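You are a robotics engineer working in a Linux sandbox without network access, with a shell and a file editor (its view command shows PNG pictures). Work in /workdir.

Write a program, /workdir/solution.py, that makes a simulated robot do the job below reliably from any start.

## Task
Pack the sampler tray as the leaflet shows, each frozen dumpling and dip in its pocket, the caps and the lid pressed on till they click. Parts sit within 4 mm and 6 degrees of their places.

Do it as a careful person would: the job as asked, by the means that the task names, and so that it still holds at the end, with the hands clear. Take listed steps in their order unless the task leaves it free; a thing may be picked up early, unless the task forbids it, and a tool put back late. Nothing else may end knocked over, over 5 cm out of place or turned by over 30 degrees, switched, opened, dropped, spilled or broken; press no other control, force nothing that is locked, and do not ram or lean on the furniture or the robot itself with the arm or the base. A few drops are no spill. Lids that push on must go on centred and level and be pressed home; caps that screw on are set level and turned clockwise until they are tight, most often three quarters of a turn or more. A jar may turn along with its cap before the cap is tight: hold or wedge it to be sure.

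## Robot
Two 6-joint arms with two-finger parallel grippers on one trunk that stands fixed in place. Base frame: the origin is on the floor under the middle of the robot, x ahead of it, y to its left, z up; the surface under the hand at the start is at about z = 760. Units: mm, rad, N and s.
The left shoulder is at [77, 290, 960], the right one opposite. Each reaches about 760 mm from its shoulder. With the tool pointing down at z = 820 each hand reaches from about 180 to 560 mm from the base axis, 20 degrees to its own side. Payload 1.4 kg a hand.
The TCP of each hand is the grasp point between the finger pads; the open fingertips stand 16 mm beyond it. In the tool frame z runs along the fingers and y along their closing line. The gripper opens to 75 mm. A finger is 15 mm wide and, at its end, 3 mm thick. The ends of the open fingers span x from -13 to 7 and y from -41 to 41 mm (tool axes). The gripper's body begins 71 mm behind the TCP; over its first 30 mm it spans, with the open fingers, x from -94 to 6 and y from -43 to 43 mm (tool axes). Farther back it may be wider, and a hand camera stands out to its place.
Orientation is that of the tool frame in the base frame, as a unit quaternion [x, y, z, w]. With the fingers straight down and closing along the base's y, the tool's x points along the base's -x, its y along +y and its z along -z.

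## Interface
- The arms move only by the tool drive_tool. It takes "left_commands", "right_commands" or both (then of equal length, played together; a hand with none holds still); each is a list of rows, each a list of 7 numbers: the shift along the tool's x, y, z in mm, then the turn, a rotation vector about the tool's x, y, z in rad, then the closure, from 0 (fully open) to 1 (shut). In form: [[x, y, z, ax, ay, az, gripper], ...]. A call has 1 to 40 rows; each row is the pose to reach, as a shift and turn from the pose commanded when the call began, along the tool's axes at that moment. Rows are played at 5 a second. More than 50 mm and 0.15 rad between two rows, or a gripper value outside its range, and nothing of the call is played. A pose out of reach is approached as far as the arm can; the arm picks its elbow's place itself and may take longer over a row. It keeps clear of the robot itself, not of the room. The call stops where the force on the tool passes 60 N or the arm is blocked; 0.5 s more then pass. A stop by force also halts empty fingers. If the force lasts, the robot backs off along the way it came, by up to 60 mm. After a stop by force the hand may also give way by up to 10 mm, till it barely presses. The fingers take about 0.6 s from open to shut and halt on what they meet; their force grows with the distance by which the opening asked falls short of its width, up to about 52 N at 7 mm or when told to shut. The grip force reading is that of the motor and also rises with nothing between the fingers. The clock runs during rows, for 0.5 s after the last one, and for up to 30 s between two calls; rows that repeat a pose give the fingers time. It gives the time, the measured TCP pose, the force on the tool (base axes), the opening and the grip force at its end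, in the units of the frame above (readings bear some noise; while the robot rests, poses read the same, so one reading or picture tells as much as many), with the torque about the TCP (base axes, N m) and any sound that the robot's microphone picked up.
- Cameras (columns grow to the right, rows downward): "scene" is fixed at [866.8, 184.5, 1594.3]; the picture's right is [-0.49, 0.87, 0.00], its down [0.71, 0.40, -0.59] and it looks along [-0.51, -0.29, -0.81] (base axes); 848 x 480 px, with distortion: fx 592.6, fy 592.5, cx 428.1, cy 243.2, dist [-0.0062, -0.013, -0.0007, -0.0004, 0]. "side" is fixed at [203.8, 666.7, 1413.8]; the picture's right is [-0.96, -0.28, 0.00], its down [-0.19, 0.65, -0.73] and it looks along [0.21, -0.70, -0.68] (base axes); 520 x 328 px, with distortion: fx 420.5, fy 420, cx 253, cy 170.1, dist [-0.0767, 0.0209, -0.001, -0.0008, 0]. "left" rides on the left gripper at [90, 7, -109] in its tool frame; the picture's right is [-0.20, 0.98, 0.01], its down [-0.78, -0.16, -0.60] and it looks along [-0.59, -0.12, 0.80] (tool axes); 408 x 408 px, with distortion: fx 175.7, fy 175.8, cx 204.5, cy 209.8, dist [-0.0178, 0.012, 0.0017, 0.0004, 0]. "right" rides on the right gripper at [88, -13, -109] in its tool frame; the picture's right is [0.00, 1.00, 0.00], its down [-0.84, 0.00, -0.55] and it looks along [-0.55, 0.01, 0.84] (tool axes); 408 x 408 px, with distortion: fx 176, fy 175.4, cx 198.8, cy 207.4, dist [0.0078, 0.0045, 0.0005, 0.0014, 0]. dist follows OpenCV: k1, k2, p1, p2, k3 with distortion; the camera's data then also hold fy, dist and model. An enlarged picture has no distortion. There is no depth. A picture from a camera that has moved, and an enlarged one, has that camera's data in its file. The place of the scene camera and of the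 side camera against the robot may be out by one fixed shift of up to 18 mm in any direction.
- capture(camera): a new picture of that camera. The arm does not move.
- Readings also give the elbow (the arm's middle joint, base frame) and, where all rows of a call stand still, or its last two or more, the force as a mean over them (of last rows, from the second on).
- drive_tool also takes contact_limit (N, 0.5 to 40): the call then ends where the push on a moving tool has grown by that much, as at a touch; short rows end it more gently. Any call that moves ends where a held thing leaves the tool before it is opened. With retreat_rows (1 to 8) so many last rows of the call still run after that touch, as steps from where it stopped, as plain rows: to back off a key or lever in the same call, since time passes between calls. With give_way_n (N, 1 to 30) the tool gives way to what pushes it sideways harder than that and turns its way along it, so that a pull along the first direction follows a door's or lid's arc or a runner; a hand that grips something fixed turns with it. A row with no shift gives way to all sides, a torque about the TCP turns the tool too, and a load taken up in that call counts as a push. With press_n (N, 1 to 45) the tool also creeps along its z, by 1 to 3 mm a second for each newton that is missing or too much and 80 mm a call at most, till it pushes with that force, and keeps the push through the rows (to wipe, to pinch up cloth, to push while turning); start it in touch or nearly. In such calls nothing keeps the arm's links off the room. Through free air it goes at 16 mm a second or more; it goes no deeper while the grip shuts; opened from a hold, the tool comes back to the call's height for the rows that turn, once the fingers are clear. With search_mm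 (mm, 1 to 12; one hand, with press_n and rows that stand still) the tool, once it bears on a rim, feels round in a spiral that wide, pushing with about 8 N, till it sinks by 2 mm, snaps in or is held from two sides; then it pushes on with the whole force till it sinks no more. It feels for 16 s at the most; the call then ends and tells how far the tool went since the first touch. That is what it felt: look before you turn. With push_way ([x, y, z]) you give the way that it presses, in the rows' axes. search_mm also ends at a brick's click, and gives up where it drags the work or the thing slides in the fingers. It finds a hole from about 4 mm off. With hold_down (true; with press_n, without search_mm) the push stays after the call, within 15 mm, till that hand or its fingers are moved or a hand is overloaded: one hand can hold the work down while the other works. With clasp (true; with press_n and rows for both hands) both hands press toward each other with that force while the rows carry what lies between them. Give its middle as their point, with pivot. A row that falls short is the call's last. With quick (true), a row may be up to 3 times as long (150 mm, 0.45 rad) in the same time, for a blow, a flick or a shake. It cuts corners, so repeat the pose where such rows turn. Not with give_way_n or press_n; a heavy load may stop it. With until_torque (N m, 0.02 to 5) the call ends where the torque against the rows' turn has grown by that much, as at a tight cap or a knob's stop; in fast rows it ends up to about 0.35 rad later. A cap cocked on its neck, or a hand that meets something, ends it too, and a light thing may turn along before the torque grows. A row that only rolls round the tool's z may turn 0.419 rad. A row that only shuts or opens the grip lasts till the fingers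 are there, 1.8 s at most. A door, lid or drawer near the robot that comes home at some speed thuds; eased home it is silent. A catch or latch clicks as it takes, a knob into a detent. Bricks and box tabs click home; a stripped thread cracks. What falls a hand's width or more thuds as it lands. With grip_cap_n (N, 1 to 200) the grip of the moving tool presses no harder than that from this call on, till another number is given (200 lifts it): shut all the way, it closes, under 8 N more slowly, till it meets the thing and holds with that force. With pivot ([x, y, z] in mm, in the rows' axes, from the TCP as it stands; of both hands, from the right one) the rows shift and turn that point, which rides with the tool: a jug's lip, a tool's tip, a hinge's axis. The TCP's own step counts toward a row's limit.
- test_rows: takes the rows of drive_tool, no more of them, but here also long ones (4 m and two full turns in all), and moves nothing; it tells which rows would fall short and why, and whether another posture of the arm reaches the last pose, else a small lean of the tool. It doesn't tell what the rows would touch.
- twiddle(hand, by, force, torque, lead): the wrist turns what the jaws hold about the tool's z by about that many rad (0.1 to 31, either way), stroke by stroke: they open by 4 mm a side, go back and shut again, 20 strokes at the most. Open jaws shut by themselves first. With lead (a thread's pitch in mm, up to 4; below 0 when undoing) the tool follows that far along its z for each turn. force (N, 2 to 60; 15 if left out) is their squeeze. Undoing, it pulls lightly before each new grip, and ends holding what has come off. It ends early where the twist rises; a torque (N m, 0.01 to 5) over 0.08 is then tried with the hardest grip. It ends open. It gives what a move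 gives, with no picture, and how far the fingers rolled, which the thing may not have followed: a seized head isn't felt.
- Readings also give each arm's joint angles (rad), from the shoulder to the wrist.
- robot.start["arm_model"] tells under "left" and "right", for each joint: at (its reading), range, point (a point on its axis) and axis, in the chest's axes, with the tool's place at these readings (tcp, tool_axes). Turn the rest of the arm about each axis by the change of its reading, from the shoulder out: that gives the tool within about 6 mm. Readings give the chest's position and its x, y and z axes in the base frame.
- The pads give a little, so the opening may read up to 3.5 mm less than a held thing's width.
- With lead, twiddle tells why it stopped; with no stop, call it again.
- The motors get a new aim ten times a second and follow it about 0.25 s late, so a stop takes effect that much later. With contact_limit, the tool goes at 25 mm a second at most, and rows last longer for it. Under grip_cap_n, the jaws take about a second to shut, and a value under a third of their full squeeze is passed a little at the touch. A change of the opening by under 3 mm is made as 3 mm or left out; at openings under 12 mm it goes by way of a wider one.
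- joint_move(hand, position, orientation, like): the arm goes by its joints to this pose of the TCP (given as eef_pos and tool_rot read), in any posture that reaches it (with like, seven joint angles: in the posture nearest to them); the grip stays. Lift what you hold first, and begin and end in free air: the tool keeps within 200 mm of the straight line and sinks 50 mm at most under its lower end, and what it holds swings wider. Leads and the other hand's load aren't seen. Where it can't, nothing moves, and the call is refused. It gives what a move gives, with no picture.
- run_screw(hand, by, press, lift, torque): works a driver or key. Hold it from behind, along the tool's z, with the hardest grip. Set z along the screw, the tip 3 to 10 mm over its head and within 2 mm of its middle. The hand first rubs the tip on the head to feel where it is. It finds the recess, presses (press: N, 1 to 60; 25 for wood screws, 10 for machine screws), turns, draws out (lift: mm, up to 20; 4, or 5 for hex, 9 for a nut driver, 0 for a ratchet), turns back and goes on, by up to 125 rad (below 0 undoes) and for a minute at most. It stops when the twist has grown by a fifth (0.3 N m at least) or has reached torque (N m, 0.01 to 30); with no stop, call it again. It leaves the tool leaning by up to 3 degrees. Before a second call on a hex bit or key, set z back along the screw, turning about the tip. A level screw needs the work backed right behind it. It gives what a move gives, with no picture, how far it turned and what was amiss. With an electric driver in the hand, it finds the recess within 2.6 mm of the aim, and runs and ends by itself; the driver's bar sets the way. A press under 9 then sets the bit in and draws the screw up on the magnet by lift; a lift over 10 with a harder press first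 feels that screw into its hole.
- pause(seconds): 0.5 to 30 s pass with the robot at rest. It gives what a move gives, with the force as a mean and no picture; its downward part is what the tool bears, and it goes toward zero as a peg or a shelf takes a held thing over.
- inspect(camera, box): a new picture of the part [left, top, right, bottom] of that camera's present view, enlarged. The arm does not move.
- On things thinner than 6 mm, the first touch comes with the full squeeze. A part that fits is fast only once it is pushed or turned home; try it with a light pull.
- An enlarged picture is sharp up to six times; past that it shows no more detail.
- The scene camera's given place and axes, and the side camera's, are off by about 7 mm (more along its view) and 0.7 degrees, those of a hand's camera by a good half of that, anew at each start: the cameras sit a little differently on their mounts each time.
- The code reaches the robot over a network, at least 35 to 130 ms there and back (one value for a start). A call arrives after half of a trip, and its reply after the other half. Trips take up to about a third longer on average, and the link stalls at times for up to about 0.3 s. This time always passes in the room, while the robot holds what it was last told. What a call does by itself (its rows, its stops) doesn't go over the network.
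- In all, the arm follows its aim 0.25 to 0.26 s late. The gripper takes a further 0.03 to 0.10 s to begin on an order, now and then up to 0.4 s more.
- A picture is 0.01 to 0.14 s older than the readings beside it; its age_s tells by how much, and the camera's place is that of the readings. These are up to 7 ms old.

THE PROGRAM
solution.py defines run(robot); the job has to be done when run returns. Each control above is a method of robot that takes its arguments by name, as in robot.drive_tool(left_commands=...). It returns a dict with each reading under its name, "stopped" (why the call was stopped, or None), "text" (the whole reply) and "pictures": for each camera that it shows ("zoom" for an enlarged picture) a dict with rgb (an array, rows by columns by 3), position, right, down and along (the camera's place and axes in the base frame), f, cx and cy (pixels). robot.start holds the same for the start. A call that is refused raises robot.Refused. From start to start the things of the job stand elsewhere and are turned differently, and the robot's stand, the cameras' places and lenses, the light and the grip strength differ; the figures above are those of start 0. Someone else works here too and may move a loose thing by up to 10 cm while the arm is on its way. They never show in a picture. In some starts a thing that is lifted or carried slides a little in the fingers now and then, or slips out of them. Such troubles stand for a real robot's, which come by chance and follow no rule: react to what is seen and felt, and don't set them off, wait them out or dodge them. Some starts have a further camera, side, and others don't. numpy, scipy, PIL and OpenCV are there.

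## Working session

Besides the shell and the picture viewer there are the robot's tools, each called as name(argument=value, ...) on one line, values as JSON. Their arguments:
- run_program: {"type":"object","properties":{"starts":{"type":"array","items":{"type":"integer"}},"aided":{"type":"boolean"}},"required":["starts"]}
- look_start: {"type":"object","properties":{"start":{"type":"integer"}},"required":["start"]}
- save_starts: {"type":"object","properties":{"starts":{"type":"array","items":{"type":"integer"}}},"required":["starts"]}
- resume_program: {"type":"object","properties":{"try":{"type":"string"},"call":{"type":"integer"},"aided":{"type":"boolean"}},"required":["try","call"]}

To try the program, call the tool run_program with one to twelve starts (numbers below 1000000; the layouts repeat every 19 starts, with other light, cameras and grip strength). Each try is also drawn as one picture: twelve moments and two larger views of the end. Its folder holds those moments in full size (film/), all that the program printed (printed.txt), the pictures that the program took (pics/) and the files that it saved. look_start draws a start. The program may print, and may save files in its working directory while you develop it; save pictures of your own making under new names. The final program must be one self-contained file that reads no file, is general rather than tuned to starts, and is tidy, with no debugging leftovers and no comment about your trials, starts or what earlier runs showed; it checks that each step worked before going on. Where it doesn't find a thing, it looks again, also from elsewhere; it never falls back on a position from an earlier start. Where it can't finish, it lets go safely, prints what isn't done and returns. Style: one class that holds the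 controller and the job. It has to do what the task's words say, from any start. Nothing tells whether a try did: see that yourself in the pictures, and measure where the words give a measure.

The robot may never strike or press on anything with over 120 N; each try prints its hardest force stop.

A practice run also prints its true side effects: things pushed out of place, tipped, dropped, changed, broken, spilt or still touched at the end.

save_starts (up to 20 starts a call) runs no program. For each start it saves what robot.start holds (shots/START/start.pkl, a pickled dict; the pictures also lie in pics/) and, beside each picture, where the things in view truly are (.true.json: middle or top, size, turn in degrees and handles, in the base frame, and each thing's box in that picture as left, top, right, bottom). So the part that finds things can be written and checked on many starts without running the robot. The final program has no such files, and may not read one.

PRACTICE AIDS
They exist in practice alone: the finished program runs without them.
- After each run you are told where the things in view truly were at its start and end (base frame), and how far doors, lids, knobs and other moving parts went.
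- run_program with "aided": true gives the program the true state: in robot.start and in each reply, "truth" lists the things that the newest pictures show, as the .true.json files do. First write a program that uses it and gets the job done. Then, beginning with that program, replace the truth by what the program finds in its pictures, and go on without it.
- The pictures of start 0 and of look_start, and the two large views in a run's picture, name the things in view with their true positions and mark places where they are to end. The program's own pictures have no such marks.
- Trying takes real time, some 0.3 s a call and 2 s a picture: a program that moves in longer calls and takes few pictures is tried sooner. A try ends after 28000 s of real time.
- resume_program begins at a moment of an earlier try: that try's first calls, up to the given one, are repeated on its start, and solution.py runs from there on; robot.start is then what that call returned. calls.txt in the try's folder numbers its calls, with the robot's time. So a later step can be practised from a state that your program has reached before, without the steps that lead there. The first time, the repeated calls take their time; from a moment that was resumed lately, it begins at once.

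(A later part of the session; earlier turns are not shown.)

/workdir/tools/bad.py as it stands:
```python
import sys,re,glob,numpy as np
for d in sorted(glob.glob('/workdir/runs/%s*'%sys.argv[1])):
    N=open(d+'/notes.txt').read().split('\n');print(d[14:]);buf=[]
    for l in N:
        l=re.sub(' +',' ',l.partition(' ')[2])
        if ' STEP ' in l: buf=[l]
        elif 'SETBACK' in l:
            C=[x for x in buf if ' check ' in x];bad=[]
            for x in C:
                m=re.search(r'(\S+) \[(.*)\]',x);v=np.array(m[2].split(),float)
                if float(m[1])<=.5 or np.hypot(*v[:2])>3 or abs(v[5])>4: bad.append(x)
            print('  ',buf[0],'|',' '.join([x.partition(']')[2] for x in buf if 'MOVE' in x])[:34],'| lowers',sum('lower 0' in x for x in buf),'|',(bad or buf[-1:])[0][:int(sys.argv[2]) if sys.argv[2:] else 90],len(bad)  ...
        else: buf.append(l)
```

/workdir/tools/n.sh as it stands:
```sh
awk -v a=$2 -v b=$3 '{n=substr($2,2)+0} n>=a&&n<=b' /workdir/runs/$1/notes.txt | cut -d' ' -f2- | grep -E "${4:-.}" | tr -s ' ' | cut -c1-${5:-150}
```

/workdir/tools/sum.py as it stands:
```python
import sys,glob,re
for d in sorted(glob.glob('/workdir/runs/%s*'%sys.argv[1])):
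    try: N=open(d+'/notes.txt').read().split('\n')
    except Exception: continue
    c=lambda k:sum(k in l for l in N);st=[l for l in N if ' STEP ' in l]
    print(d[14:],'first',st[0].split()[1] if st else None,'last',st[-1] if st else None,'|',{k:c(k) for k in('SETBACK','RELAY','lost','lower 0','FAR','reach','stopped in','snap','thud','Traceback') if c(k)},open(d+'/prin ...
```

run_program(starts=[48,26,24,20,53,2,3,6,8,9,11,13], aided=true)

```text
start 48: the program ran to its end; ended at 887 s after 576 calls; force stops 0; side effects: none; picture: runs/017_start48/film.png
truly, at the start (base frame, mm): black sampler tray middle [530.0, 81.0, 770.0], turned -90.0 degrees; frozen white dumpling middle [425.0, 362.0, 783.0], turned 64.0 degrees; frozen white dumpling middle [366.0, 312.0, 783.0], turned 80.0 degrees; frozen white dumpling middle [519.0, 291.0, 783.0], turned 39.0 degrees; frozen green dumpling middle [404.0, 438.0, 783.0], turned 132.0 degrees; frozen green dumpling middle [462.0, 419.0, 783.0], turned -9.0 degrees; frozen green dumpling middle [491.0, 359.0, 783.0], turned -152.0 degrees; frozen purple dumpling middle [333.0, 397.0, 783.0], turned -51.0 degrees; frozen purple dumpling middle [464.0, 303.0, 783.0], turned -146.0 degrees; frozen purple dumpling middle [403.0, 254.0, 783.0], turned -8.0 degrees; red dip pot middle [317.0, 491.0, 778.0], turned 179.0 degrees; yellow dip pot middle [336.0, 136.0, 778.0], turned -50.0 degrees; white pot cap middle [381.0, 18.0, 769.0], turned -116.0 degrees; white pot cap middle [402.0, -96.0, 769.0], turned -96.0 degrees; clear sampler lid middle [590.0, -220.0, 795.0], turned -56.0 degrees; frozen dumpling tray middle [438.0, 352.0, 769.0], turned -66.0 degrees
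truly, at the end (base frame, mm): black sampler tray middle [530.0, 81.0, 770.0], turned -90.0 degrees; frozen white dumpling middle [425.0, 362.0, 783.0], turned 64.0 degrees; frozen white dumpling middle [404.0, 183.0, 777.0], turned 58.0 degrees; frozen white dumpling middle [519.0, 291.0, 783.0], turned 39.0 degrees; frozen green dumpling middle [404.0, 438.0, 783.0], turned 132.0 degrees; frozen green dumpling middle [462.0, 419.0, 783.0], turned -9.0 degrees; frozen green dumpling middle [491.0, 359.0, 783.0], turned -152.0 degrees; frozen purple dumpling middle [333.0, 397.0, 783.0], turned -51.0 degrees; frozen purple dumpling middle [464.0, 303.0, 783.0], turned -146.0 degrees; frozen purple dumpling middle [403.0, 254.0, 783.0], turned -7.0 degrees; red dip pot middle [317.0, 491.0, 778.0], turned 179.0 degrees; yellow dip pot middle [336.0, 136.0, 778.0], turned -50.0 degrees; white pot cap middle [381.0, 18.0, 769.0], turned -116.0 degrees; white pot cap middle [402.0, -96.0, 769.0], turned -96.0 degrees; clear sampler lid middle [590.0, -220.0, 795.0], turned -56.0 degrees; frozen dumpling tray middle [438.0, 352.0, 769.0], turned -66.0 degrees
Stopped: not found: white dumpling
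Not done: white dumpling
Not done: white dumpling
Not done: white dumpling
Not done: green dumpling
Not done: green dumpling
Not done: green dumpling
Not done: purple dumpling
Not done: purple dumpling
Not done: purple dumpling
Not done: yellow pot
Not done: red pot
Not done: white cap
Not done: white cap
Not done: teal lid

start 26: the program ran to its end; ended at 1392 s after 935 calls; force stops 0; side effects: none; picture: runs/017_start26/film.png
truly, at the start (base frame, mm): black sampler tray middle [536.0, -120.0, 768.0], turned -83.0 degrees; frozen white dumpling middle [470.0, 301.0, 781.0], turned 104.0 degrees; frozen white dumpling middle [498.0, 134.0, 781.0], turned -175.0 degrees; frozen white dumpling middle [440.0, 161.0, 781.0], turned -20.0 degrees; frozen green dumpling middle [591.0, 236.0, 781.0], turned 29.0 degrees; frozen green dumpling middle [514.0, 202.0, 781.0], turned 38.0 degrees; frozen green dumpling middle [582.0, 179.0, 781.0], turned 149.0 degrees; frozen purple dumpling middle [532.0, 288.0, 781.0], turned 139.0 degrees; frozen purple dumpling middle [457.0, 206.0, 781.0], turned 158.0 degrees; frozen purple dumpling middle [559.0, 130.0, 781.0], turned -173.0 degrees; red dip pot middle [416.0, -33.0, 775.0], turned 4.0 degrees; yellow dip pot middle [433.0, 59.0, 775.0], turned 11.0 degrees; white pot cap middle [369.0, -222.0, 767.0], turned -66.0 degrees; white pot cap middle [382.0, -148.0, 767.0], turned 104.0 degrees; clear sampler lid middle [487.0, -453.0, 792.0], turned 87.0 degrees; frozen dumpling tray middle [521.0, 209.0, 768.0], turned -102.0 degrees
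truly, at the end (base frame, mm): black sampler tray middle [536.0, -120.0, 768.0], turned -83.0 degrees; frozen white dumpling middle [485.0, -42.0, 782.0], turned 101.0 degrees; frozen white dumpling middle [532.0, -96.0, 782.0], turned 98.0 degrees; frozen white dumpling middle [581.0, -152.0, 782.0], turned 97.0 degrees; frozen green dumpling middle [527.0, -40.0, 782.0], turned -83.0 degrees; frozen green dumpling middle [575.0, -95.0, 782.0], turned 97.0 degrees; frozen green dumpling middle [498.0, -162.0, 782.0], turned -83.0 degrees; frozen purple dumpling middle [541.0, -155.0, 782.0], turned -82.0 degrees; frozen purple dumpling middle [491.0, -104.0, 782.0], turned 97.0 degrees; frozen purple dumpling middle [567.0, -35.0, 782.0], turned 95.0 degrees; red dip pot middle [517.0, -213.0, 780.0], turned 40.0 degrees; yellow dip pot middle [576.0, -206.0, 780.0], turned 6.0 degrees; white pot cap middle [590.0, -200.0, 789.0], turned -69.0 degrees; white pot cap middle [382.0, -148.0, 767.0], turned 104.0 degrees; clear sampler lid middle [487.0, -453.0, 792.0], turned 87.0 degrees; frozen dumpling tray middle [521.0, 209.0, 768.0], turned -102.0 degrees
Stopped: not found: white cap
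Not done: white cap
Not done: white cap
Not done: teal lid

start 24: the program ran to its end; ended at 1512 s after 1169 calls; force stops 0; side effects: none; picture: runs/017_start24/film.png
truly, at the start (base frame, mm): black sampler tray middle [518.0, 83.0, 762.0], turned -40.0 degrees; frozen white dumpling middle [225.0, 361.0, 775.0], turned -14.0 degrees; frozen white dumpling middle [337.0, 273.0, 775.0], turned -85.0 degrees; frozen white dumpling middle [255.0, 417.0, 775.0], turned 35.0 degrees; frozen green dumpling middle [295.0, 233.0, 775.0], turned 36.0 degrees; frozen green dumpling middle [313.0, 330.0, 775.0], turned 153.0 degrees; frozen green dumpling middle [407.0, 282.0, 775.0], turned -168.0 degrees; frozen purple dumpling middle [317.0, 441.0, 775.0], turned 130.0 degrees; frozen purple dumpling middle [373.0, 356.0, 775.0], turned -48.0 degrees; frozen purple dumpling middle [264.0, 293.0, 775.0], turned -43.0 degrees; red dip pot middle [393.0, -48.0, 769.0], turned 134.0 degrees; yellow dip pot middle [333.0, 127.0, 769.0], turned 123.0 degrees; white pot cap middle [416.0, -131.0, 761.0], turned -18.0 degrees; white pot cap middle [282.0, 120.0, 761.0], turned -93.0 degrees; clear sampler lid middle [656.0, -209.0, 786.0], turned -35.0 degrees; frozen dumpling tray middle [303.0, 339.0, 762.0], turned -63.0 degrees
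truly, at the end (base frame, mm): black sampler tray middle [510.0, 80.0, 762.0], turned -38.0 degrees; frozen white dumpling middle [422.0, 97.0, 776.0], turned -41.0 degrees; frozen white dumpling middle [565.0, 92.0, 776.0], turned -35.0 degrees; frozen white dumpling middle [494.0, 94.0, 776.0], turned -39.0 degrees; frozen green dumpling middle [448.0, 130.0, 776.0], turned -33.0 degrees; frozen green dumpling middle [512.0, 26.0, 776.0], turned 143.0 degrees; frozen green dumpling middle [519.0, 126.0, 776.0], turned 142.0 degrees; frozen purple dumpling middle [472.0, 164.0, 776.0], turned 142.0 degrees; frozen purple dumpling middle [536.0, 59.0, 776.0], turned -37.0 degrees; frozen purple dumpling middle [466.0, 61.0, 776.0], turned -34.0 degrees; red dip pot middle [562.0, 3.0, 774.0], turned 133.0 degrees; yellow dip pot middle [599.0, 50.0, 774.0], turned 118.0 degrees; white pot cap middle [599.0, 50.0, 787.0], turned 4.0 degrees; white pot cap middle [562.0, 3.0, 787.0], turned -130.0 degrees; clear sampler lid middle [510.0, 80.0, 791.0], turned -38.0 degrees; frozen dumpling tray middle [303.0, 339.0, 762.0], turned -63.0 degrees

start 20: the program ran to its end; ended at 918 s after 690 calls; force stops 0; side effects: none; picture: runs/017_start20/film.png
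truly, at the start (base frame, mm): black sampler tray middle [518.0, 28.0, 776.0], turned -79.0 degrees; frozen white dumpling middle [404.0, 293.0, 789.0], turned -1.0 degrees; frozen white dumpling middle [441.0, 351.0, 789.0], turned 49.0 degrees; frozen white dumpling middle [455.0, 228.0, 789.0], turned 74.0 degrees; frozen green dumpling middle [529.0, 217.0, 789.0], turned -92.0 degrees; frozen green dumpling middle [458.0, 293.0, 789.0], turned -94.0 degrees; frozen green dumpling middle [394.0, 229.0, 789.0], turned -68.0 degrees; frozen purple dumpling middle [360.0, 355.0, 789.0], turned 73.0 degrees; frozen purple dumpling middle [504.0, 289.0, 789.0], turned 77.0 degrees; frozen purple dumpling middle [520.0, 351.0, 789.0], turned -127.0 degrees; red dip pot middle [382.0, -62.0, 784.0], turned -49.0 degrees; yellow dip pot middle [321.0, 235.0, 784.0], turned -163.0 degrees; white pot cap middle [368.0, 87.0, 775.0], turned 14.0 degrees; white pot cap middle [385.0, 4.0, 775.0], turned -115.0 degrees; clear sampler lid middle [582.0, -321.0, 801.0], turned 25.0 degrees; frozen dumpling tray middle [458.0, 293.0, 776.0], turned -80.0 degrees
truly, at the end (base frame, mm): black sampler tray middle [527.0, 30.0, 776.0], turned -79.0 degrees; frozen white dumpling middle [521.0, 55.0, 790.0], turned -78.0 degrees; frozen white dumpling middle [469.0, 105.0, 790.0], turned -80.0 degrees; frozen white dumpling middle [579.0, 0.0, 790.0], turned -79.0 degrees; frozen green dumpling middle [509.0, 116.0, 790.0], turned 102.0 degrees; frozen green dumpling middle [490.0, -17.0, 790.0], turned -81.0 degrees; frozen green dumpling middle [566.0, 62.0, 790.0], turned -78.0 degrees; frozen purple dumpling middle [553.0, 124.0, 790.0], turned -78.0 degrees; frozen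 purple dumpling middle [479.0, 47.0, 790.0], turned -80.0 degrees; frozen purple dumpling middle [535.0, -7.0, 790.0], turned 104.0 degrees; red dip pot middle [513.0, -70.0, 789.0], turned -5.0 degrees; yellow dip pot middle [575.0, -57.0, 789.0], turned 179.0 degrees; white pot cap middle [513.0, -70.0, 802.0], turned -25.0 degrees; white pot cap middle [575.0, -57.0, 802.0], turned -133.0 degrees; clear sampler lid middle [527.0, 30.0, 806.0], turned 101.0 degrees; frozen dumpling tray middle [458.0, 293.0, 776.0], turned -80.0 degrees

start 53: the program ran to its end; ended at 1363 s after 924 calls; force stops 0; side effects: none; picture: runs/017_start53/film.png
truly, at the start (base frame, mm): black sampler tray middle [592.0, -115.0, 763.0], turned -77.0 degrees; frozen white dumpling middle [442.0, 201.0, 776.0], turned 129.0 degrees; frozen white dumpling middle [566.0, 201.0, 776.0], turned 68.0 degrees; frozen white dumpling middle [514.0, 180.0, 776.0], turned -70.0 degrees; frozen green dumpling middle [585.0, 107.0, 776.0], turned -164.0 degrees; frozen green dumpling middle [467.0, 105.0, 776.0], turned -62.0 degrees; frozen green dumpling middle [510.0, 105.0, 776.0], turned -107.0 degrees; frozen purple dumpling middle [552.0, 259.0, 776.0], turned 51.0 degrees; frozen purple dumpling middle [428.0, 148.0, 776.0], turned 32.0 degrees; frozen purple dumpling middle [477.0, 243.0, 776.0], turned 6.0 degrees; red dip pot middle [437.0, -56.0, 771.0], turned 100.0 degrees; yellow dip pot middle [466.0, -175.0, 771.0], turned 130.0 degrees; white pot cap middle [496.0, -395.0, 762.0], turned 139.0 degrees; white pot cap middle [430.0, -233.0, 762.0], turned 177.0 degrees; clear sampler lid middle [668.0, -359.0, 788.0], turned -157.0 degrees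; frozen dumpling tray middle [508.0, 169.0, 763.0], turned -74.0 degrees
truly, at the end (base frame, mm): black sampler tray middle [589.0, -115.0, 763.0], turned -76.0 degrees; frozen white dumpling middle [642.0, -143.0, 777.0], turned -78.0 degrees; frozen white dumpling middle [529.0, -45.0, 777.0], turned -74.0 degrees; frozen white dumpling middle [583.0, -91.0, 777.0], turned -77.0 degrees; frozen green dumpling middle [569.0, -37.0, 777.0], turned 101.0 degrees; frozen green dumpling middle [627.0, -83.0, 777.0], turned -75.0 degrees; frozen green dumpling middle [555.0, -163.0, 777.0], turned 105.0 degrees; frozen purple dumpling middle [542.0, -103.0, 777.0], turned 104.0 degrees; frozen purple dumpling middle [599.0, -152.0, 777.0], turned -75.0 degrees; frozen purple dumpling middle [611.0, -26.0, 777.0], turned -75.0 degrees; red dip pot middle [581.0, -212.0, 775.0], turned 103.0 degrees; yellow dip pot middle [640.0, -197.0, 775.0], turned 160.0 degrees; white pot cap middle [496.0, -395.0, 762.0], turned 139.0 degrees; white pot cap middle [658.0, -194.0, 785.0], turned 146.0 degrees; clear sampler lid middle [668.0, -359.0, 788.0], turned -157.0 degrees
truly, parts that move: second roller swivel turns from 0 (shut) to 360 (open) degrees: 0 at the start, 0 to 0 on the way, 0 at the end
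Stopped: not found: white cap
Not done: white cap
Not done: white cap
Not done: teal lid

start 2: the program ran to its end; ended at 943 s after 671 calls; force stops 0; side effects: none; picture: runs/017_start2/film.png
truly, at the start (base frame, mm): black sampler tray middle [454.0, -188.0, 771.0], turned -91.0 degrees; frozen white dumpling middle [359.0, 168.0, 784.0], turned 10.0 degrees; frozen white dumpling middle [434.0, 81.0, 784.0], turned -10.0 degrees; frozen white dumpling middle [483.0, 168.0, 784.0], turned -85.0 degrees; frozen green dumpling middle [412.0, 180.0, 784.0], turned 124.0 degrees; frozen green dumpling middle [363.0, 20.0, 784.0], turned -20.0 degrees; frozen green dumpling middle [423.0, 19.0, 784.0], turned -122.0 degrees; frozen purple dumpling middle [341.0, 70.0, 784.0], turned 126.0 degrees; frozen purple dumpling middle [487.0, 81.0, 784.0], turned 82.0 degrees; frozen purple dumpling middle [464.0, -8.0, 784.0], turned -96.0 degrees; red dip pot middle [345.0, -195.0, 779.0], turned 3.0 degrees; yellow dip pot middle [326.0, -89.0, 779.0], turned 64.0 degrees; white pot cap middle [326.0, -344.0, 770.0], turned -164.0 degrees; white pot cap middle [295.0, -487.0, 770.0], turned 9.0 degrees; clear sampler lid middle [435.0, -570.0, 796.0], turned -88.0 degrees; frozen dumpling tray middle [422.0, 84.0, 770.0], turned -90.0 degrees
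truly, at the end (base frame, mm): black sampler tray middle [455.0, -187.0, 771.0], turned -91.0 degrees; frozen white dumpling middle [455.0, -164.0, 785.0], turned 89.0 degrees; frozen white dumpling middle [498.0, -228.0, 785.0], turned 89.0 degrees; frozen white dumpling middle [412.0, -99.0, 785.0], turned -91.0 degrees; frozen green dumpling middle [409.0, -225.0, 785.0], turned -92.0 degrees; frozen green dumpling middle [500.0, -164.0, 785.0], turned 89.0 degrees; frozen green dumpling middle [457.0, -101.0, 785.0], turned 88.0 degrees; frozen purple dumpling middle [500.0, -102.0, 785.0], turned -90.0 degrees; frozen purple dumpling middle [410.0, -164.0, 785.0], turned 89.0 degrees; frozen purple dumpling middle [455.0, -227.0, 785.0], turned -91.0 degrees; red dip pot middle [422.0, -282.0, 784.0], turned 50.0 degrees; yellow dip pot middle [484.0, -282.0, 784.0], turned -68.0 degrees; white pot cap middle [484.0, -282.0, 797.0], turned -135.0 degrees; white pot cap middle [422.0, -282.0, 797.0], turned 58.0 degrees; clear sampler lid middle [455.0, -187.0, 801.0], turned 89.0 degrees

start 3: the program ran to its end; ended at 938 s after 700 calls; force stops 0; side effects: none; picture: runs/017_start3/film.png
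truly, at the start (base frame, mm): black sampler tray middle [512.0, -104.0, 756.0], turned -89.0 degrees; frozen white dumpling middle [337.0, 157.0, 769.0], turned -7.0 degrees; frozen white dumpling middle [448.0, 249.0, 769.0], turned 129.0 degrees; frozen white dumpling middle [401.0, 142.0, 769.0], turned -84.0 degrees; frozen green dumpling middle [449.0, 158.0, 769.0], turned 141.0 degrees; frozen green dumpling middle [351.0, 105.0, 769.0], turned -129.0 degrees; frozen green dumpling middle [404.0, 75.0, 769.0], turned -96.0 degrees; frozen purple dumpling middle [317.0, 234.0, 769.0], turned -64.0 degrees; frozen purple dumpling middle [403.0, 215.0, 769.0], turned -51.0 degrees; frozen purple dumpling middle [454.0, 77.0, 769.0], turned 91.0 degrees; red dip pot middle [441.0, -282.0, 764.0], turned 160.0 degrees; yellow dip pot middle [390.0, -73.0, 764.0], turned 91.0 degrees; white pot cap middle [337.0, -40.0, 755.0], turned -96.0 degrees; white pot cap middle [346.0, -225.0, 755.0], turned 145.0 degrees; clear sampler lid middle [435.0, -504.0, 781.0], turned 72.0 degrees; frozen dumpling tray middle [402.0, 158.0, 755.0], turned -85.0 degrees
truly, at the end (base frame, mm): black sampler tray middle [513.0, -103.0, 756.0], turned -89.0 degrees; frozen white dumpling middle [556.0, -141.0, 770.0], turned 91.0 degrees; frozen white dumpling middle [512.0, -80.0, 770.0], turned 91.0 degrees; frozen white dumpling middle [469.0, -18.0, 770.0], turned -92.0 degrees; frozen green dumpling middle [471.0, -144.0, 770.0], turned 88.0 degrees; frozen green dumpling middle [555.0, -80.0, 770.0], turned -93.0 degrees; frozen green dumpling middle [512.0, -19.0, 770.0], turned -89.0 degrees; frozen purple dumpling middle [471.0, -82.0, 770.0], turned -89.0 degrees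; frozen purple dumpling middle [557.0, -17.0, 770.0], turned -89.0 degrees; frozen purple dumpling middle [513.0, -141.0, 770.0], turned 91.0 degrees; red dip pot middle [483.0, -197.0, 768.0], turned -129.0 degrees; yellow dip pot middle [545.0, -196.0, 768.0], turned 122.0 degrees; white pot cap middle [483.0, -197.0, 781.0], turned -106.0 degrees; white pot cap middle [545.0, -196.0, 781.0], turned 136.0 degrees; clear sampler lid middle [513.0, -103.0, 786.0], turned -90.0 degrees; frozen dumpling tray middle [403.0, 158.0, 755.0], turned -85.0 degrees

start 6: the program ran to its end; ended at 943 s after 685 calls; force stops 0; side effects: none; picture: runs/017_start6/film.png
truly, at the start (base frame, mm): black sampler tray middle [477.0, -112.0, 757.0], turned -101.0 degrees; frozen white dumpling middle [424.0, 174.0, 770.0], turned 111.0 degrees; frozen white dumpling middle [485.0, 222.0, 770.0], turned -144.0 degrees; frozen white dumpling middle [405.0, 98.0, 770.0], turned 0.0 degrees; frozen green dumpling middle [517.0, 142.0, 770.0], turned 50.0 degrees; frozen green dumpling middle [481.0, 166.0, 770.0], turned -143.0 degrees; frozen green dumpling middle [462.0, 111.0, 770.0], turned -126.0 degrees; frozen purple dumpling middle [565.0, 220.0, 770.0], turned 73.0 degrees; frozen purple dumpling middle [408.0, 245.0, 770.0], turned -179.0 degrees; frozen purple dumpling middle [531.0, 95.0, 770.0], turned 80.0 degrees; red dip pot middle [362.0, -84.0, 764.0], turned 75.0 degrees; yellow dip pot middle [340.0, -205.0, 764.0], turned -177.0 degrees; white pot cap middle [326.0, -135.0, 756.0], turned -122.0 degrees; white pot cap middle [298.0, -326.0, 756.0], turned 101.0 degrees; clear sampler lid middle [441.0, -421.0, 781.0], turned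 -141.0 degrees; frozen dumpling tray middle [472.0, 171.0, 757.0], turned -99.0 degrees
truly, at the end (base frame, mm): black sampler tray middle [483.0, -112.0, 757.0], turned -102.0 degrees; frozen white dumpling middle [487.0, -91.0, 771.0], turned 75.0 degrees; frozen white dumpling middle [457.0, -24.0, 771.0], turned -103.0 degrees; frozen white dumpling middle [516.0, -159.0, 771.0], turned 79.0 degrees; frozen green dumpling middle [433.0, -140.0, 771.0], turned 79.0 degrees; frozen green dumpling middle [499.0, -30.0, 771.0], turned -105.0 degrees; frozen green dumpling middle [529.0, -98.0, 771.0], turned -103.0 degrees; frozen purple dumpling middle [476.0, -148.0, 771.0], turned 78.0 degrees; frozen purple dumpling middle [539.0, -42.0, 771.0], turned -105.0 degrees; frozen purple dumpling middle [446.0, -80.0, 771.0], turned 79.0 degrees; red dip pot middle [434.0, -194.0, 769.0], turned 92.0 degrees; yellow dip pot middle [492.0, -207.0, 769.0], turned -139.0 degrees; white pot cap middle [434.0, -194.0, 782.0], turned -105.0 degrees; white pot cap middle [492.0, -207.0, 782.0], turned 139.0 degrees; clear sampler lid middle [483.0, -112.0, 786.0], turned -102.0 degrees; frozen dumpling tray middle [472.0, 171.0, 757.0], turned -99.0 degrees

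start 8: the program ran to its end; ended at 813 s after 580 calls; force stops 0; side effects: none; picture: runs/017_start8/film.png
truly, at the start (base frame, mm): black sampler tray middle [492.0, -155.0, 772.0], turned -71.0 degrees; frozen white dumpling middle [320.0, 228.0, 785.0], turned -60.0 degrees; frozen white dumpling middle [328.0, 132.0, 785.0], turned -142.0 degrees; frozen white dumpling middle [385.0, 158.0, 785.0], turned 105.0 degrees; frozen green dumpling middle [459.0, 141.0, 785.0], turned 169.0 degrees; frozen green dumpling middle [454.0, 222.0, 785.0], turned 132.0 degrees; frozen green dumpling middle [465.0, 99.0, 785.0], turned -3.0 degrees; frozen purple dumpling middle [336.0, 71.0, 785.0], turned -28.0 degrees; frozen purple dumpling middle [372.0, 252.0, 785.0], turned -14.0 degrees; frozen purple dumpling middle [413.0, 75.0, 785.0], turned 74.0 degrees; red dip pot middle [375.0, -165.0, 780.0], turned 57.0 degrees; yellow dip pot middle [349.0, -247.0, 780.0], turned 161.0 degrees; white pot cap middle [351.0, -36.0, 772.0], turned -108.0 degrees; white pot cap middle [465.0, -338.0, 772.0], turned -28.0 degrees; clear sampler lid middle [454.0, -469.0, 796.0], turned -160.0 degrees; frozen dumpling tray middle [392.0, 157.0, 772.0], turned -78.0 degrees
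truly, at the end (base frame, mm): black sampler tray middle [491.0, -154.0, 772.0], turned -70.0 degrees; frozen white dumpling middle [424.0, -91.0, 786.0], turned -70.0 degrees; frozen white dumpling middle [541.0, -175.0, 786.0], turned 111.0 degrees; frozen white dumpling middle [483.0, -136.0, 786.0], turned 110.0 degrees; frozen green dumpling middle [463.0, -77.0, 786.0], turned 110.0 degrees; frozen green dumpling middle [521.0, -119.0, 786.0], turned -70.0 degrees; frozen green dumpling middle [463.0, -203.0, 786.0], turned -72.0 degrees; frozen purple dumpling middle [503.0, -62.0, 786.0], turned 109.0 degrees; frozen purple dumpling middle [443.0, -149.0, 786.0], turned -70.0 degrees; frozen purple dumpling middle [502.0, -188.0, 786.0], turned -69.0 degrees; red dip pot middle [492.0, -248.0, 784.0], turned -54.0 degrees; yellow dip pot middle [549.0, -228.0, 784.0], turned -149.0 degrees; white pot cap middle [549.0, -228.0, 797.0], turned -138.0 degrees; white pot cap middle [492.0, -248.0, 797.0], turned -18.0 degrees; clear sampler lid middle [491.0, -154.0, 801.0], turned -70.0 degrees; frozen dumpling tray middle [391.0, 153.0, 772.0], turned -78.0 degrees

start 9: the program ran to its end; ended at 873 s after 591 calls; force stops 0; side effects: none; picture: runs/017_start9/film.png
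truly, at the start (base frame, mm): black sampler tray middle [506.0, -234.0, 759.0], turned -107.0 degrees; frozen white dumpling middle [577.0, 130.0, 772.0], turned 158.0 degrees; frozen white dumpling middle [429.0, 17.0, 772.0], turned -81.0 degrees; frozen white dumpling middle [523.0, 29.0, 772.0], turned 35.0 degrees; frozen green dumpling middle [509.0, 161.0, 772.0], turned 81.0 degrees; frozen green dumpling middle [560.0, 75.0, 772.0], turned 94.0 degrees; frozen green dumpling middle [444.0, 89.0, 772.0], turned -168.0 degrees; frozen purple dumpling middle [517.0, 95.0, 772.0], turned -128.0 degrees; frozen purple dumpling middle [462.0, 173.0, 772.0], turned -104.0 degrees; frozen purple dumpling middle [548.0, -14.0, 772.0], turned 88.0 degrees; red dip pot middle [364.0, -427.0, 767.0], turned 11.0 degrees; yellow dip pot middle [373.0, -80.0, 767.0], turned 126.0 degrees; white pot cap middle [539.0, -426.0, 758.0], turned 143.0 degrees; white pot cap middle [351.0, -241.0, 758.0], turned 17.0 degrees; clear sampler lid middle [477.0, -614.0, 785.0], turned 15.0 degrees; frozen dumpling tray middle [516.0, 80.0, 758.0], turned -96.0 degrees
truly, at the end (base frame, mm): black sampler tray middle [506.0, -234.0, 759.0], turned -107.0 degrees; frozen white dumpling middle [488.0, -139.0, 773.0], turned -106.0 degrees; frozen white dumpling middle [538.0, -285.0, 773.0], turned -108.0 degrees; frozen white dumpling middle [512.0, -212.0, 773.0], turned 73.0 degrees; frozen green dumpling middle [509.0, 161.0, 772.0], turned 81.0 degrees; frozen green dumpling middle [560.0, 75.0, 772.0], turned 94.0 degrees; frozen green dumpling middle [434.0, 46.0, 768.0], turned -151.0 degrees; frozen purple dumpling middle [517.0, 95.0, 772.0], turned -128.0 degrees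; frozen purple dumpling middle [462.0, 173.0, 772.0], turned -104.0 degrees; frozen purple dumpling middle [548.0, -14.0, 772.0], turned 88.0 degrees; red dip pot middle [364.0, -427.0, 767.0], turned 11.0 degrees; yellow dip pot middle [373.0, -80.0, 767.0], turned 126.0 degrees; white pot cap middle [539.0, -426.0, 758.0], turned 143.0 degrees; white pot cap middle [351.0, -241.0, 758.0], turned 17.0 degrees; clear sampler lid middle [477.0, -614.0, 785.0], turned 15.0 degrees
Stopped: not found: green dumpling
Not done: green dumpling
Not done: green dumpling
Not done: green dumpling
Not done: purple dumpling
Not done: purple dumpling
Not done: purple dumpling
Not done: yellow pot
Not done: red pot
Not done: white cap
Not done: white cap
Not done: teal lid

start 11: the program ran to its end; ended at 817 s after 559 calls; force stops 0; side effects: none; picture: runs/017_start11/film.png
truly, at the start (base frame, mm): black sampler tray middle [415.0, -212.0, 768.0], turned -99.0 degrees; frozen white dumpling middle [405.0, 69.0, 782.0], turned 169.0 degrees; frozen white dumpling middle [340.0, 136.0, 782.0], turned 28.0 degrees; frozen white dumpling middle [343.0, 63.0, 782.0], turned -97.0 degrees; frozen green dumpling middle [417.0, 185.0, 782.0], turned 45.0 degrees; frozen green dumpling middle [473.0, 118.0, 782.0], turned -162.0 degrees; frozen green dumpling middle [472.0, 28.0, 782.0], turned -131.0 degrees; frozen purple dumpling middle [465.0, 176.0, 782.0], turned -82.0 degrees; frozen purple dumpling middle [401.0, 120.0, 782.0], turned -71.0 degrees; frozen purple dumpling middle [358.0, 202.0, 782.0], turned 3.0 degrees; red dip pot middle [237.0, 4.0, 776.0], turned -19.0 degrees; yellow dip pot middle [300.0, -215.0, 776.0], turned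 68.0 degrees; white pot cap middle [220.0, -56.0, 768.0], turned 53.0 degrees; white pot cap middle [312.0, -85.0, 768.0], turned 32.0 degrees; clear sampler lid middle [386.0, -520.0, 794.0], turned -156.0 degrees; frozen dumpling tray middle [401.0, 120.0, 768.0], turned -96.0 degrees
truly, at the end (base frame, mm): black sampler tray middle [413.0, -212.0, 768.0], turned -100.0 degrees; frozen white dumpling middle [405.0, 69.0, 782.0], turned 169.0 degrees; frozen white dumpling middle [312.0, 166.0, 778.0], turned 70.0 degrees; frozen white dumpling middle [455.0, -254.0, 781.0], turned -97.0 degrees; frozen green dumpling middle [417.0, 185.0, 782.0], turned 45.0 degrees; frozen green dumpling middle [473.0, 118.0, 782.0], turned -162.0 degrees; frozen green dumpling middle [472.0, 28.0, 782.0], turned -131.0 degrees; frozen purple dumpling middle [465.0, 176.0, 782.0], turned -82.0 degrees; frozen purple dumpling middle [401.0, 120.0, 782.0], turned -71.0 degrees; frozen purple dumpling middle [358.0, 202.0, 782.0], turned 3.0 degrees; red dip pot middle [237.0, 4.0, 776.0], turned -19.0 degrees; yellow dip pot middle [300.0, -215.0, 776.0], turned 68.0 degrees; white pot cap middle [220.0, -56.0, 768.0], turned 53.0 degrees; white pot cap middle [312.0, -85.0, 768.0], turned 32.0 degrees; clear sampler lid middle [386.0, -520.0, 794.0], turned -156.0 degrees; frozen dumpling tray middle [401.0, 120.0, 768.0], turned -96.0 degrees
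Stopped: not found: white dumpling
Not done: white dumpling
Not done: white dumpling
Not done: green dumpling
Not done: green dumpling
Not done: green dumpling
Not done: purple dumpling
Not done: purple dumpling
Not done: purple dumpling
Not done: yellow pot
Not done: red pot
Not done: white cap
Not done: white cap
Not done: teal lid

start 13: the program ran to its end; ended at 938 s after 718 calls; force stops 0; side effects: none; picture: runs/017_start13/film.png
truly, at the start (base frame, mm): black sampler tray middle [474.0, -40.0, 768.0], turned -97.0 degrees; frozen white dumpling middle [325.0, 350.0, 781.0], turned 179.0 degrees; frozen white dumpling middle [341.0, 281.0, 781.0], turned -164.0 degrees; frozen white dumpling middle [334.0, 197.0, 781.0], turned 148.0 degrees; frozen green dumpling middle [466.0, 343.0, 781.0], turned 50.0 degrees; frozen green dumpling middle [401.0, 260.0, 781.0], turned -73.0 degrees; frozen green dumpling middle [383.0, 363.0, 781.0], turned 117.0 degrees; frozen purple dumpling middle [464.0, 198.0, 781.0], turned 7.0 degrees; frozen purple dumpling middle [441.0, 275.0, 781.0], turned 125.0 degrees; frozen purple dumpling middle [393.0, 186.0, 781.0], turned -140.0 degrees; red dip pot middle [342.0, 102.0, 776.0], turned 66.0 degrees; yellow dip pot middle [327.0, 29.0, 776.0], turned 89.0 degrees; white pot cap middle [330.0, -84.0, 767.0], turned 3.0 degrees; white pot cap middle [332.0, -155.0, 767.0], turned 104.0 degrees; clear sampler lid middle [489.0, -305.0, 793.0], turned -5.0 degrees; frozen dumpling tray middle [401.0, 276.0, 768.0], turned -86.0 degrees
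truly, at the end (base frame, mm): black sampler tray middle [476.0, -40.0, 768.0], turned -98.0 degrees; frozen white dumpling middle [479.0, -16.0, 782.0], turned 83.0 degrees; frozen white dumpling middle [512.0, -81.0, 782.0], turned 82.0 degrees; frozen white dumpling middle [444.0, 50.0, 782.0], turned 81.0 degrees; frozen green dumpling middle [486.0, 42.0, 782.0], turned 84.0 degrees; frozen green dumpling middle [429.0, -68.0, 782.0], turned -98.0 degrees; frozen green dumpling middle [523.0, -24.0, 782.0], turned -98.0 degrees; frozen purple dumpling middle [469.0, -76.0, 782.0], turned 82.0 degrees; frozen purple dumpling middle [528.0, 33.0, 782.0], turned -98.0 degrees; frozen purple dumpling middle [438.0, -9.0, 782.0], turned 83.0 degrees; red dip pot middle [434.0, -126.0, 780.0], turned 72.0 degrees; yellow dip pot middle [494.0, -133.0, 780.0], turned 113.0 degrees; white pot cap middle [434.0, -126.0, 793.0], turned -9.0 degrees; white pot cap middle [494.0, -133.0, 793.0], turned 104.0 degrees; clear sampler lid middle [476.0, -40.0, 798.0], turned 82.0 degrees; frozen dumpling tray middle [401.0, 276.0, 768.0], turned -86.0 degrees
truly, parts that move: second roller swivel turns from 0 (shut) to 360 (open) degrees: 0 at the start, 0 to 0 on the way, 0 at the end
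```

```bash
cd /workdir/tools; python sum.py 017 | cut -c1-170; python bad.py 017 100
```

```text
017_start11 first #166 last 314 #222 STEP 1 white dumpling | {'SETBACK': 2, 'lost': 2, 'lower 0': 1, 'stopped in': 2} : yellow pot; Not done: red pot; Not done: white cap
017_start13 first #145 last 913 #702 STEP 13 teal lid | {'SETBACK': 2, 'RELAY': 2, 'lower 0': 29, 'snap': 3} 
017_start2 first #230 last 923 #659 STEP 13 teal lid | {'RELAY': 2, 'lower 0': 17, 'snap': 3} 
017_start20 first #132 last 889 #671 STEP 13 teal lid | {'SETBACK': 2, 'lower 0': 22, 'snap': 3} 
017_start24 first #140 last 1484 #1150 STEP 13 teal lid | {'SETBACK': 6, 'RELAY': 1, 'lower 0': 51, 'FAR': 1, 'snap': 3} 
017_start26 first #157 last 864 #590 STEP 11 white cap | {'SETBACK': 3, 'RELAY': 5, 'lower 0': 19} Stopped: not found: white cap; Not done: white cap; Not done: white cap
017_start3 first #211 last 912 #683 STEP 13 teal lid | {'SETBACK': 2, 'lower 0': 17, 'snap': 3} 
017_start48 first #223 last 389 #248 STEP 0 white dumpling | {'SETBACK': 2, 'lost': 2, 'stopped in': 2} : yellow pot; Not done: red pot; Not done: white cap; Not done: wh
017_start53 first #141 last 862 #607 STEP 11 white cap | {'SETBACK': 1, 'RELAY': 4, 'lower 0': 26, 'reach': 1, 'stopped in': 1} Stopped: not found: white cap; Not done: w
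017_start6 first #165 last 921 #672 STEP 13 teal lid | {'SETBACK': 2, 'RELAY': 4, 'lower 0': 22, 'snap': 3} 
017_start8 first #151 last 787 #564 STEP 13 teal lid | {'RELAY': 2, 'lower 0': 18, 'snap': 3} 
017_start9 first #157 last 374 #257 STEP 3 green dumpling | {'SETBACK': 1, 'RELAY': 1, 'lost': 1, 'lower 0': 4, 'stopped in': 1} : yellow pot; Not done: red pot; Not done
017_start11
   #166 STEP 0 white dumpling |  yaw -0 lean -3 pitch 12 cost 0.5  | lowers 0 | #178 lost 3.8 
   #211 STEP 1 white dumpling |  yaw -0 lean 0 pitch 18 cost 0.5 t | lowers 0 | #222 lost 0.0 
017_start13
   #476 STEP 12 white cap |  yaw -0 lean 0 pitch 6 cost 0.1 to | lowers 7 | #547 lower 5 [ 1.7 0.71 4.63 0.18 -0.44 0. ] [-1.2, -0.1, 6.1] 35.3 
   #592 STEP 13 teal lid |  yaw -0 lean 0 pitch 18 cost 0.5 t | lowers 5 | #600 check green dumpling 0.92 [-3.07 -0.2 0.07 0.03 -0.14 0.22] 6
017_start2
017_start20
   #412 STEP 11 white cap |  yaw -0 lean 0 pitch 24 cost 1.0 t | lowers 0 | #414 confirm_whitecap sup 0.08 shown 1.00 sur 0.2 [-1.1 0.9 0.3 -0. 0. 0. ] sc 0.10 fit-true [ 16.4  
   #547 STEP 13 teal lid |  yaw 90 lean 0 pitch 30 cost 2.1 t | lowers 2 | #603 check teal lid 0.84 [ 0.87 7.35 0.34 0.02 -0.15 0.88] 3
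017_start24
   #140 STEP 0 white dumpling |  yaw -0 lean 0 pitch 24 cost 1.3 t | lowers 1 | #173 check white dumpling 0.98 [-3.66 0.84 0.21 0.09 -0.16 2.13] 3
   #475 STEP 11 white cap |  yaw -0 lean 0 pitch 36 cost 1.6 t | lowers 6 | #554 lower 2 [ 5.4 -0.39 1.42 -0.08 -0.93 0.09] [-2.4, 2.0, 0.4] 34.8 
   #561 STEP 11 white cap |  yaw -0 lean 0 pitch 36 cost 1.6 t | lowers 6 | #632 lower 5 [ 2.83 -0.64 1.74 -0.13 -0.89 0. ] [-0.6, 0.5, 0.6] 34.8 
   #639 STEP 11 white cap |  yaw -0 lean 0 pitch 36 cost 2.6 t | lowers 0 | #656 gripped 45.6 35.554486665649605 [ 1.47 -1.19 -0.69 -0. 0.01 -0. ] 
   #806 STEP 13 teal lid |  yaw 90 lean 0 pitch 48 cost 4.0 t | lowers 5 | #814 check green dumpling 0.91 [ 2.63 -0.65 0.05 0.03 -0.02 4.74] 1
   #912 STEP 13 teal lid |  yaw 90 lean 0 pitch 48 cost 4.0 t | lowers 6 | #920 check green dumpling 0.92 [ 2.75 -0.54 0.17 0.09 0.12 4.75] 1
017_start26
   #199 STEP 1 white dumpling |  yaw -0 lean 3 pitch 42 cost 3.0 t | lowers 1 | #225 check white dumpling 0.91 [-2.92 -1.46 -0.29 -0.18 0.06 -7.66] 3
   #548 STEP 11 white cap |  yaw -0 lean 0 pitch 24 cost 0.7 t | lowers 2 | #582 check white cap 0 [ 0.41 -2.04 -0.09 0.42 0.76 0. ] 3
   #588 STEP 11 white cap |  yaw -0 lean 0 pitch 24 cost 1.0 t | lowers 0 | #590 confirm_whitecap sup 0.26 shown 1.00 sur 0.7 [ 7.1 -3.7 2.7 -0. 0. -0. ] sc 0.35 fit-true [ 0.8 
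017_start3
   #211 STEP 0 white dumpling |  yaw -0 lean 0 pitch 18 cost 1.4 t | lowers 2 | #243 check white dumpling 1.04 [ 3.23 -0.8 -0.17 0.02 -0.4 1.49] 3
   #270 STEP 1 white dumpling |  yaw -0 lean 0 pitch 36 cost 1.9 t | lowers 1 | #293 check white dumpling 0.92 [-2.9 -0.04 -0.15 -0.05 0.14 7.02] 3
017_start48
   #223 STEP 0 white dumpling |  yaw 0 lean -6 pitch -12 cost 2.3  | lowers 0 | #233 lost 0.0 
   #233 STEP 0 white dumpling |  yaw 0 lean -6 pitch -12 cost 2.3  | lowers 0 | #247 lost 0.0 
017_start53
   #586 STEP 11 white cap |  | lowers 0 | #601 check white cap 0.48 [ 0.01 2.39 0.45 2.99 -0.11 -0. ] 3
017_start6
   #196 STEP 1 white dumpling |  yaw 0 lean 3 pitch 36 cost 2.5 to | lowers 0 | #199 confirm_whitedumpling sup 0.00 shown 1.00 sur 0.7 [ 2. 2.2 0.4 -0. -0. 7.8] sc 0.08 fit-true [1 
   #271 STEP 3 green dumpling |  yaw -0 lean -6 pitch -6 cost 2.2  | lowers 1 | #301 check green dumpling 0.92 [-3.45 1.44 0.17 -0.02 -0.38 0.3 ] 3
017_start8
017_start9
   #247 STEP 3 green dumpling |  yaw -0 lean 6 pitch 18 cost 3.3 t | lowers 0 | #257 lost 0.0 
```

```bash
cd /workdir/tools && sh n.sh 017_start11 166 223 'STEP|MOVE|TEXT|lost|gripped|confirm' 210; echo; sh n.sh 017_start48 223 249 'STEP|MOVE|TEXT|lost|gripped|confirm' 190; echo;  sh n.sh 017_start9 247 258 'STEP|MOVE|TEXT|lost|gripped|confirm' 190; cat calls.py
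```

```text
#166 STEP 0 white dumpling
#166 MOVE right [341. 63. 765.] yaw -0 lean -3 pitch 12 cost 0.5 to slot
#168 confirm_whitedumpling sup 1.00 shown 1.00 sur 0.3 [ 1.1 0.8 0.1 0. -0.1 0.3] sc 0.96 fit-true [ 0.3 2.6 -1.8] yaw -1 tilt 0
#171 confirm_whitedumpling sup 0.95 shown 1.00 sur 0.2 [ 0.1 -0.1 -0.5 0. -0. -0.5] sc 0.90 fit-true [ 0.4 2.7 -2.3] yaw -1 tilt 0
#174 confirm_whitedumpling sup 0.83 shown 1.00 sur 1.7 [ 2.1 0.2 -2. -0. -0. 0.6] sc 0.75 fit-true [ 0.5 4.8 -4.3] yaw -1 tilt 0
#175 gripped 26.6 27.200351813455427 [ 1.77 -0.44 -0.01 -0.01 -0.01 0.01]
#178 TEXT stopped in row 13 (right hand): the held thing left the tool; the commanded pose is now the measured one ['stopped in row 13 (right hand): the held thing left the tool; the commanded pose is now the m
#178 lost 3.8
#178 STEP 0 white dumpling
#184 MOVE right [ 450. -254. 767.] yaw -0 lean 0 pitch 6 cost 0.2 to slot
#186 confirm_whitedumpling sup 0.65 shown 1.00 sur 0.7 [-1.1 0.4 2.1 0. -0. -1.1] sc 0.67 fit-true [-2.9 0.3 5.4] yaw -6 tilt 90
#189 confirm_whitedumpling sup 0.65 shown 1.00 sur 0.6 [-1.8 -0.3 1.5 0. 0. 1.8] sc 0.69 fit-true [-3.3 -1.5 6.9] yaw -4 tilt 90
#193 confirm_whitedumpling sup 0.66 shown 1.00 sur 0.8 [-0.5 -0.1 0.5 -0. -0. 1.5] sc 0.70 fit-true [-3.4 -2. 7.4] yaw -3 tilt 90
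#194 gripped 29.9 27.200351813455427 [-0.73 1.03 0.62 0. -0.01 0.03]
#211 STEP 1 white dumpling
#211 MOVE right [340. 137. 764.] yaw -0 lean 0 pitch 18 cost 0.5 to slot
#213 confirm_whitedumpling sup 0.89 shown 1.00 sur 0.6 [ 1.7 -0.6 -1.6 0. -0. 0.9] sc 0.89 fit-true [ 4.6 3.1 -4.9] yaw 1 tilt 0
#216 confirm_whitedumpling sup 0.70 shown 1.00 sur 0.4 [ 0.4 -0.6 -1. -0. -0.1 -1.4] sc 0.63 fit-true [ 4.2 2.2 -4.5] yaw -0 tilt 0
#220 confirm_whitedumpling sup 0.81 shown 1.00 sur 1.6 [ 2.7 0.2 -1. 0. 0. 0.7] sc 0.73 fit-true [ 5.8 3.1 -4.5] yaw 0 tilt 0
#221 gripped 26.6 27.179437764437644 [1.23 0.71 1.18 0.01 0. 0.02]
#222 TEXT stopped in row 6 (right hand): the held thing left the tool; the commanded pose is now the measured one ['stopped in row 6 (right hand): the held thing left the tool; the commanded pose is now the mea
#222 lost 0.0
#222 STEP 1 white dumpling

#223 STEP 0 white dumpling
#223 MOVE left [366. 311. 767.] yaw 0 lean -6 pitch -12 cost 2.3 to slot
#225 confirm_whitedumpling sup 1.03 shown 1.00 sur 0.3 [ 0.2 0.8 -0.8 -0. -0. 0. ] sc 1.02 fit-true [-1.8 -0.8 -2.8] yaw -0 tilt 0
#227 confirm_whitedumpling sup 0.98 shown 1.00 sur 0.2 [ 0.9 -1.3 -0. -0. -0. 0.1] sc 0.95 fit-true [-0.5 -0.2 -2.6] yaw -0 tilt 0
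#229 confirm_whitedumpling sup 0.89 shown 1.00 sur 0.8 [ 0.3 -0. -0.9 -0. 0. 1.2] sc 0.81 fit-true [-0.4 0.1 -3.4] yaw 1 tilt 0
#230 gripped 26.3 26.423810630488955 [ 0.22 -1.6 1.89 -0.01 -0. 0.02]
#233 TEXT stopped in row 9 (left hand): the held thing left the tool; the commanded pose is now the measured one ['stopped in row 9 (left hand): the held thing left the tool; the commanded p
#233 lost 0.0
#233 STEP 0 white dumpling
#239 MOVE left [404. 183. 768.] yaw 0 lean -6 pitch -12 cost 2.3 to slot
#241 confirm_whitedumpling sup 0.98 shown 1.00 sur 0.3 [-0.4 1.1 -0.4 0. 0. -3. ] sc 1.00 fit-true [-5.5 -0.1 14.1] yaw 4 tilt 128
#243 confirm_whitedumpling sup 0.96 shown 1.00 sur 0.3 [ 0.9 -0.6 0.4 0. 0. 1. ] sc 0.98 fit-true [-4.5 0.4 14.6] yaw 4 tilt 128
#245 confirm_whitedumpling sup 0.88 shown 1.00 sur 1.7 [-0.3 0.6 2.1 0. -0. 1.7] sc 0.91 fit-true [-5.2 0.4 16.7] yaw 6 tilt 128
#246 gripped 22.7 26.423810630488955 [-0.54 -0.32 0.38 -0. -0. 0.03]
#247 TEXT stopped in row 3 (left hand): the held thing left the tool; the commanded pose is now the measured one ['stopped in row 3 (left hand): the held thing left the tool; the commanded p
#247 lost 0.0
#248 STEP 0 white dumpling

#247 STEP 3 green dumpling
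#247 MOVE right [443. 94. 759.] yaw -0 lean 6 pitch 18 cost 3.3 to slot
#249 confirm_greendumpling sup 0.84 shown 1.00 sur 0.4 [ 1.3 -0.1 -1.2 0. -0. 0. ] sc 0.83 fit-true [ 0.6 1.9 -0.3] yaw -0 tilt 0
#251 confirm_greendumpling sup 0.81 shown 1.00 sur 0.2 [-0.5 -1. 0.3 -0. -0. -0.2] sc 0.82 fit-true [ 0.3 0.8 -0. ] yaw -1 tilt 0
#253 confirm_greendumpling sup 0.83 shown 1.00 sur 0.5 [ 0.1 -0.5 -0.6 -0. 0. 0.1] sc 0.81 fit-true [ 0.6 0.3 -0.6] yaw -1 tilt 0
#254 gripped 27.4 27.59501942233147 [ 1.26 0.06 3.22 0. -0. 0.01]
#257 TEXT stopped in row 6 (right hand): the held thing left the tool; the commanded pose is now the measured one ['stopped in row 6 (right hand): the held thing left the tool; the commanded
#257 lost 0.0
#257 STEP 3 green dumpling
from off import *
L=load(sys.argv[1]);P=Packer(SimpleNamespace(start=L['start']));a,b=map(int,sys.argv[2:4])
for n,e in enumerate(L['log']):
    if e['kind']=='move': P.take_readings(e['r'])
    else: P.state=e['state']
    if not a<=n+1<=b: continue
    if e['kind']=='move':
        r=e['r'];h='left' if 'left_commands' in e['kw'] else 'right';R=np.array(e['kw'][h+'_commands'])
        print(n+1,h[0],len(R),P.true_tool(h)[:3,3].round(1),(P.arms[h].q/DEG).round(1),np.array(r[h+'_wrist_force']),r[h+'_finger_gap'],'cmd',(P.true_tool(h)[:3,:3]@R[-1,:3]).round(1),R[-1,6].round(2))
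        if len(sys.argv)>4: print((R[:,:3]@P.true_tool(h)[:3,:3].T).round(1).T)
    else: print(n+1,'pic',P.state[:4],[(t['centre'],t['yaw']) for t in e['truth'] or [] if 'black' in t['name']])
```

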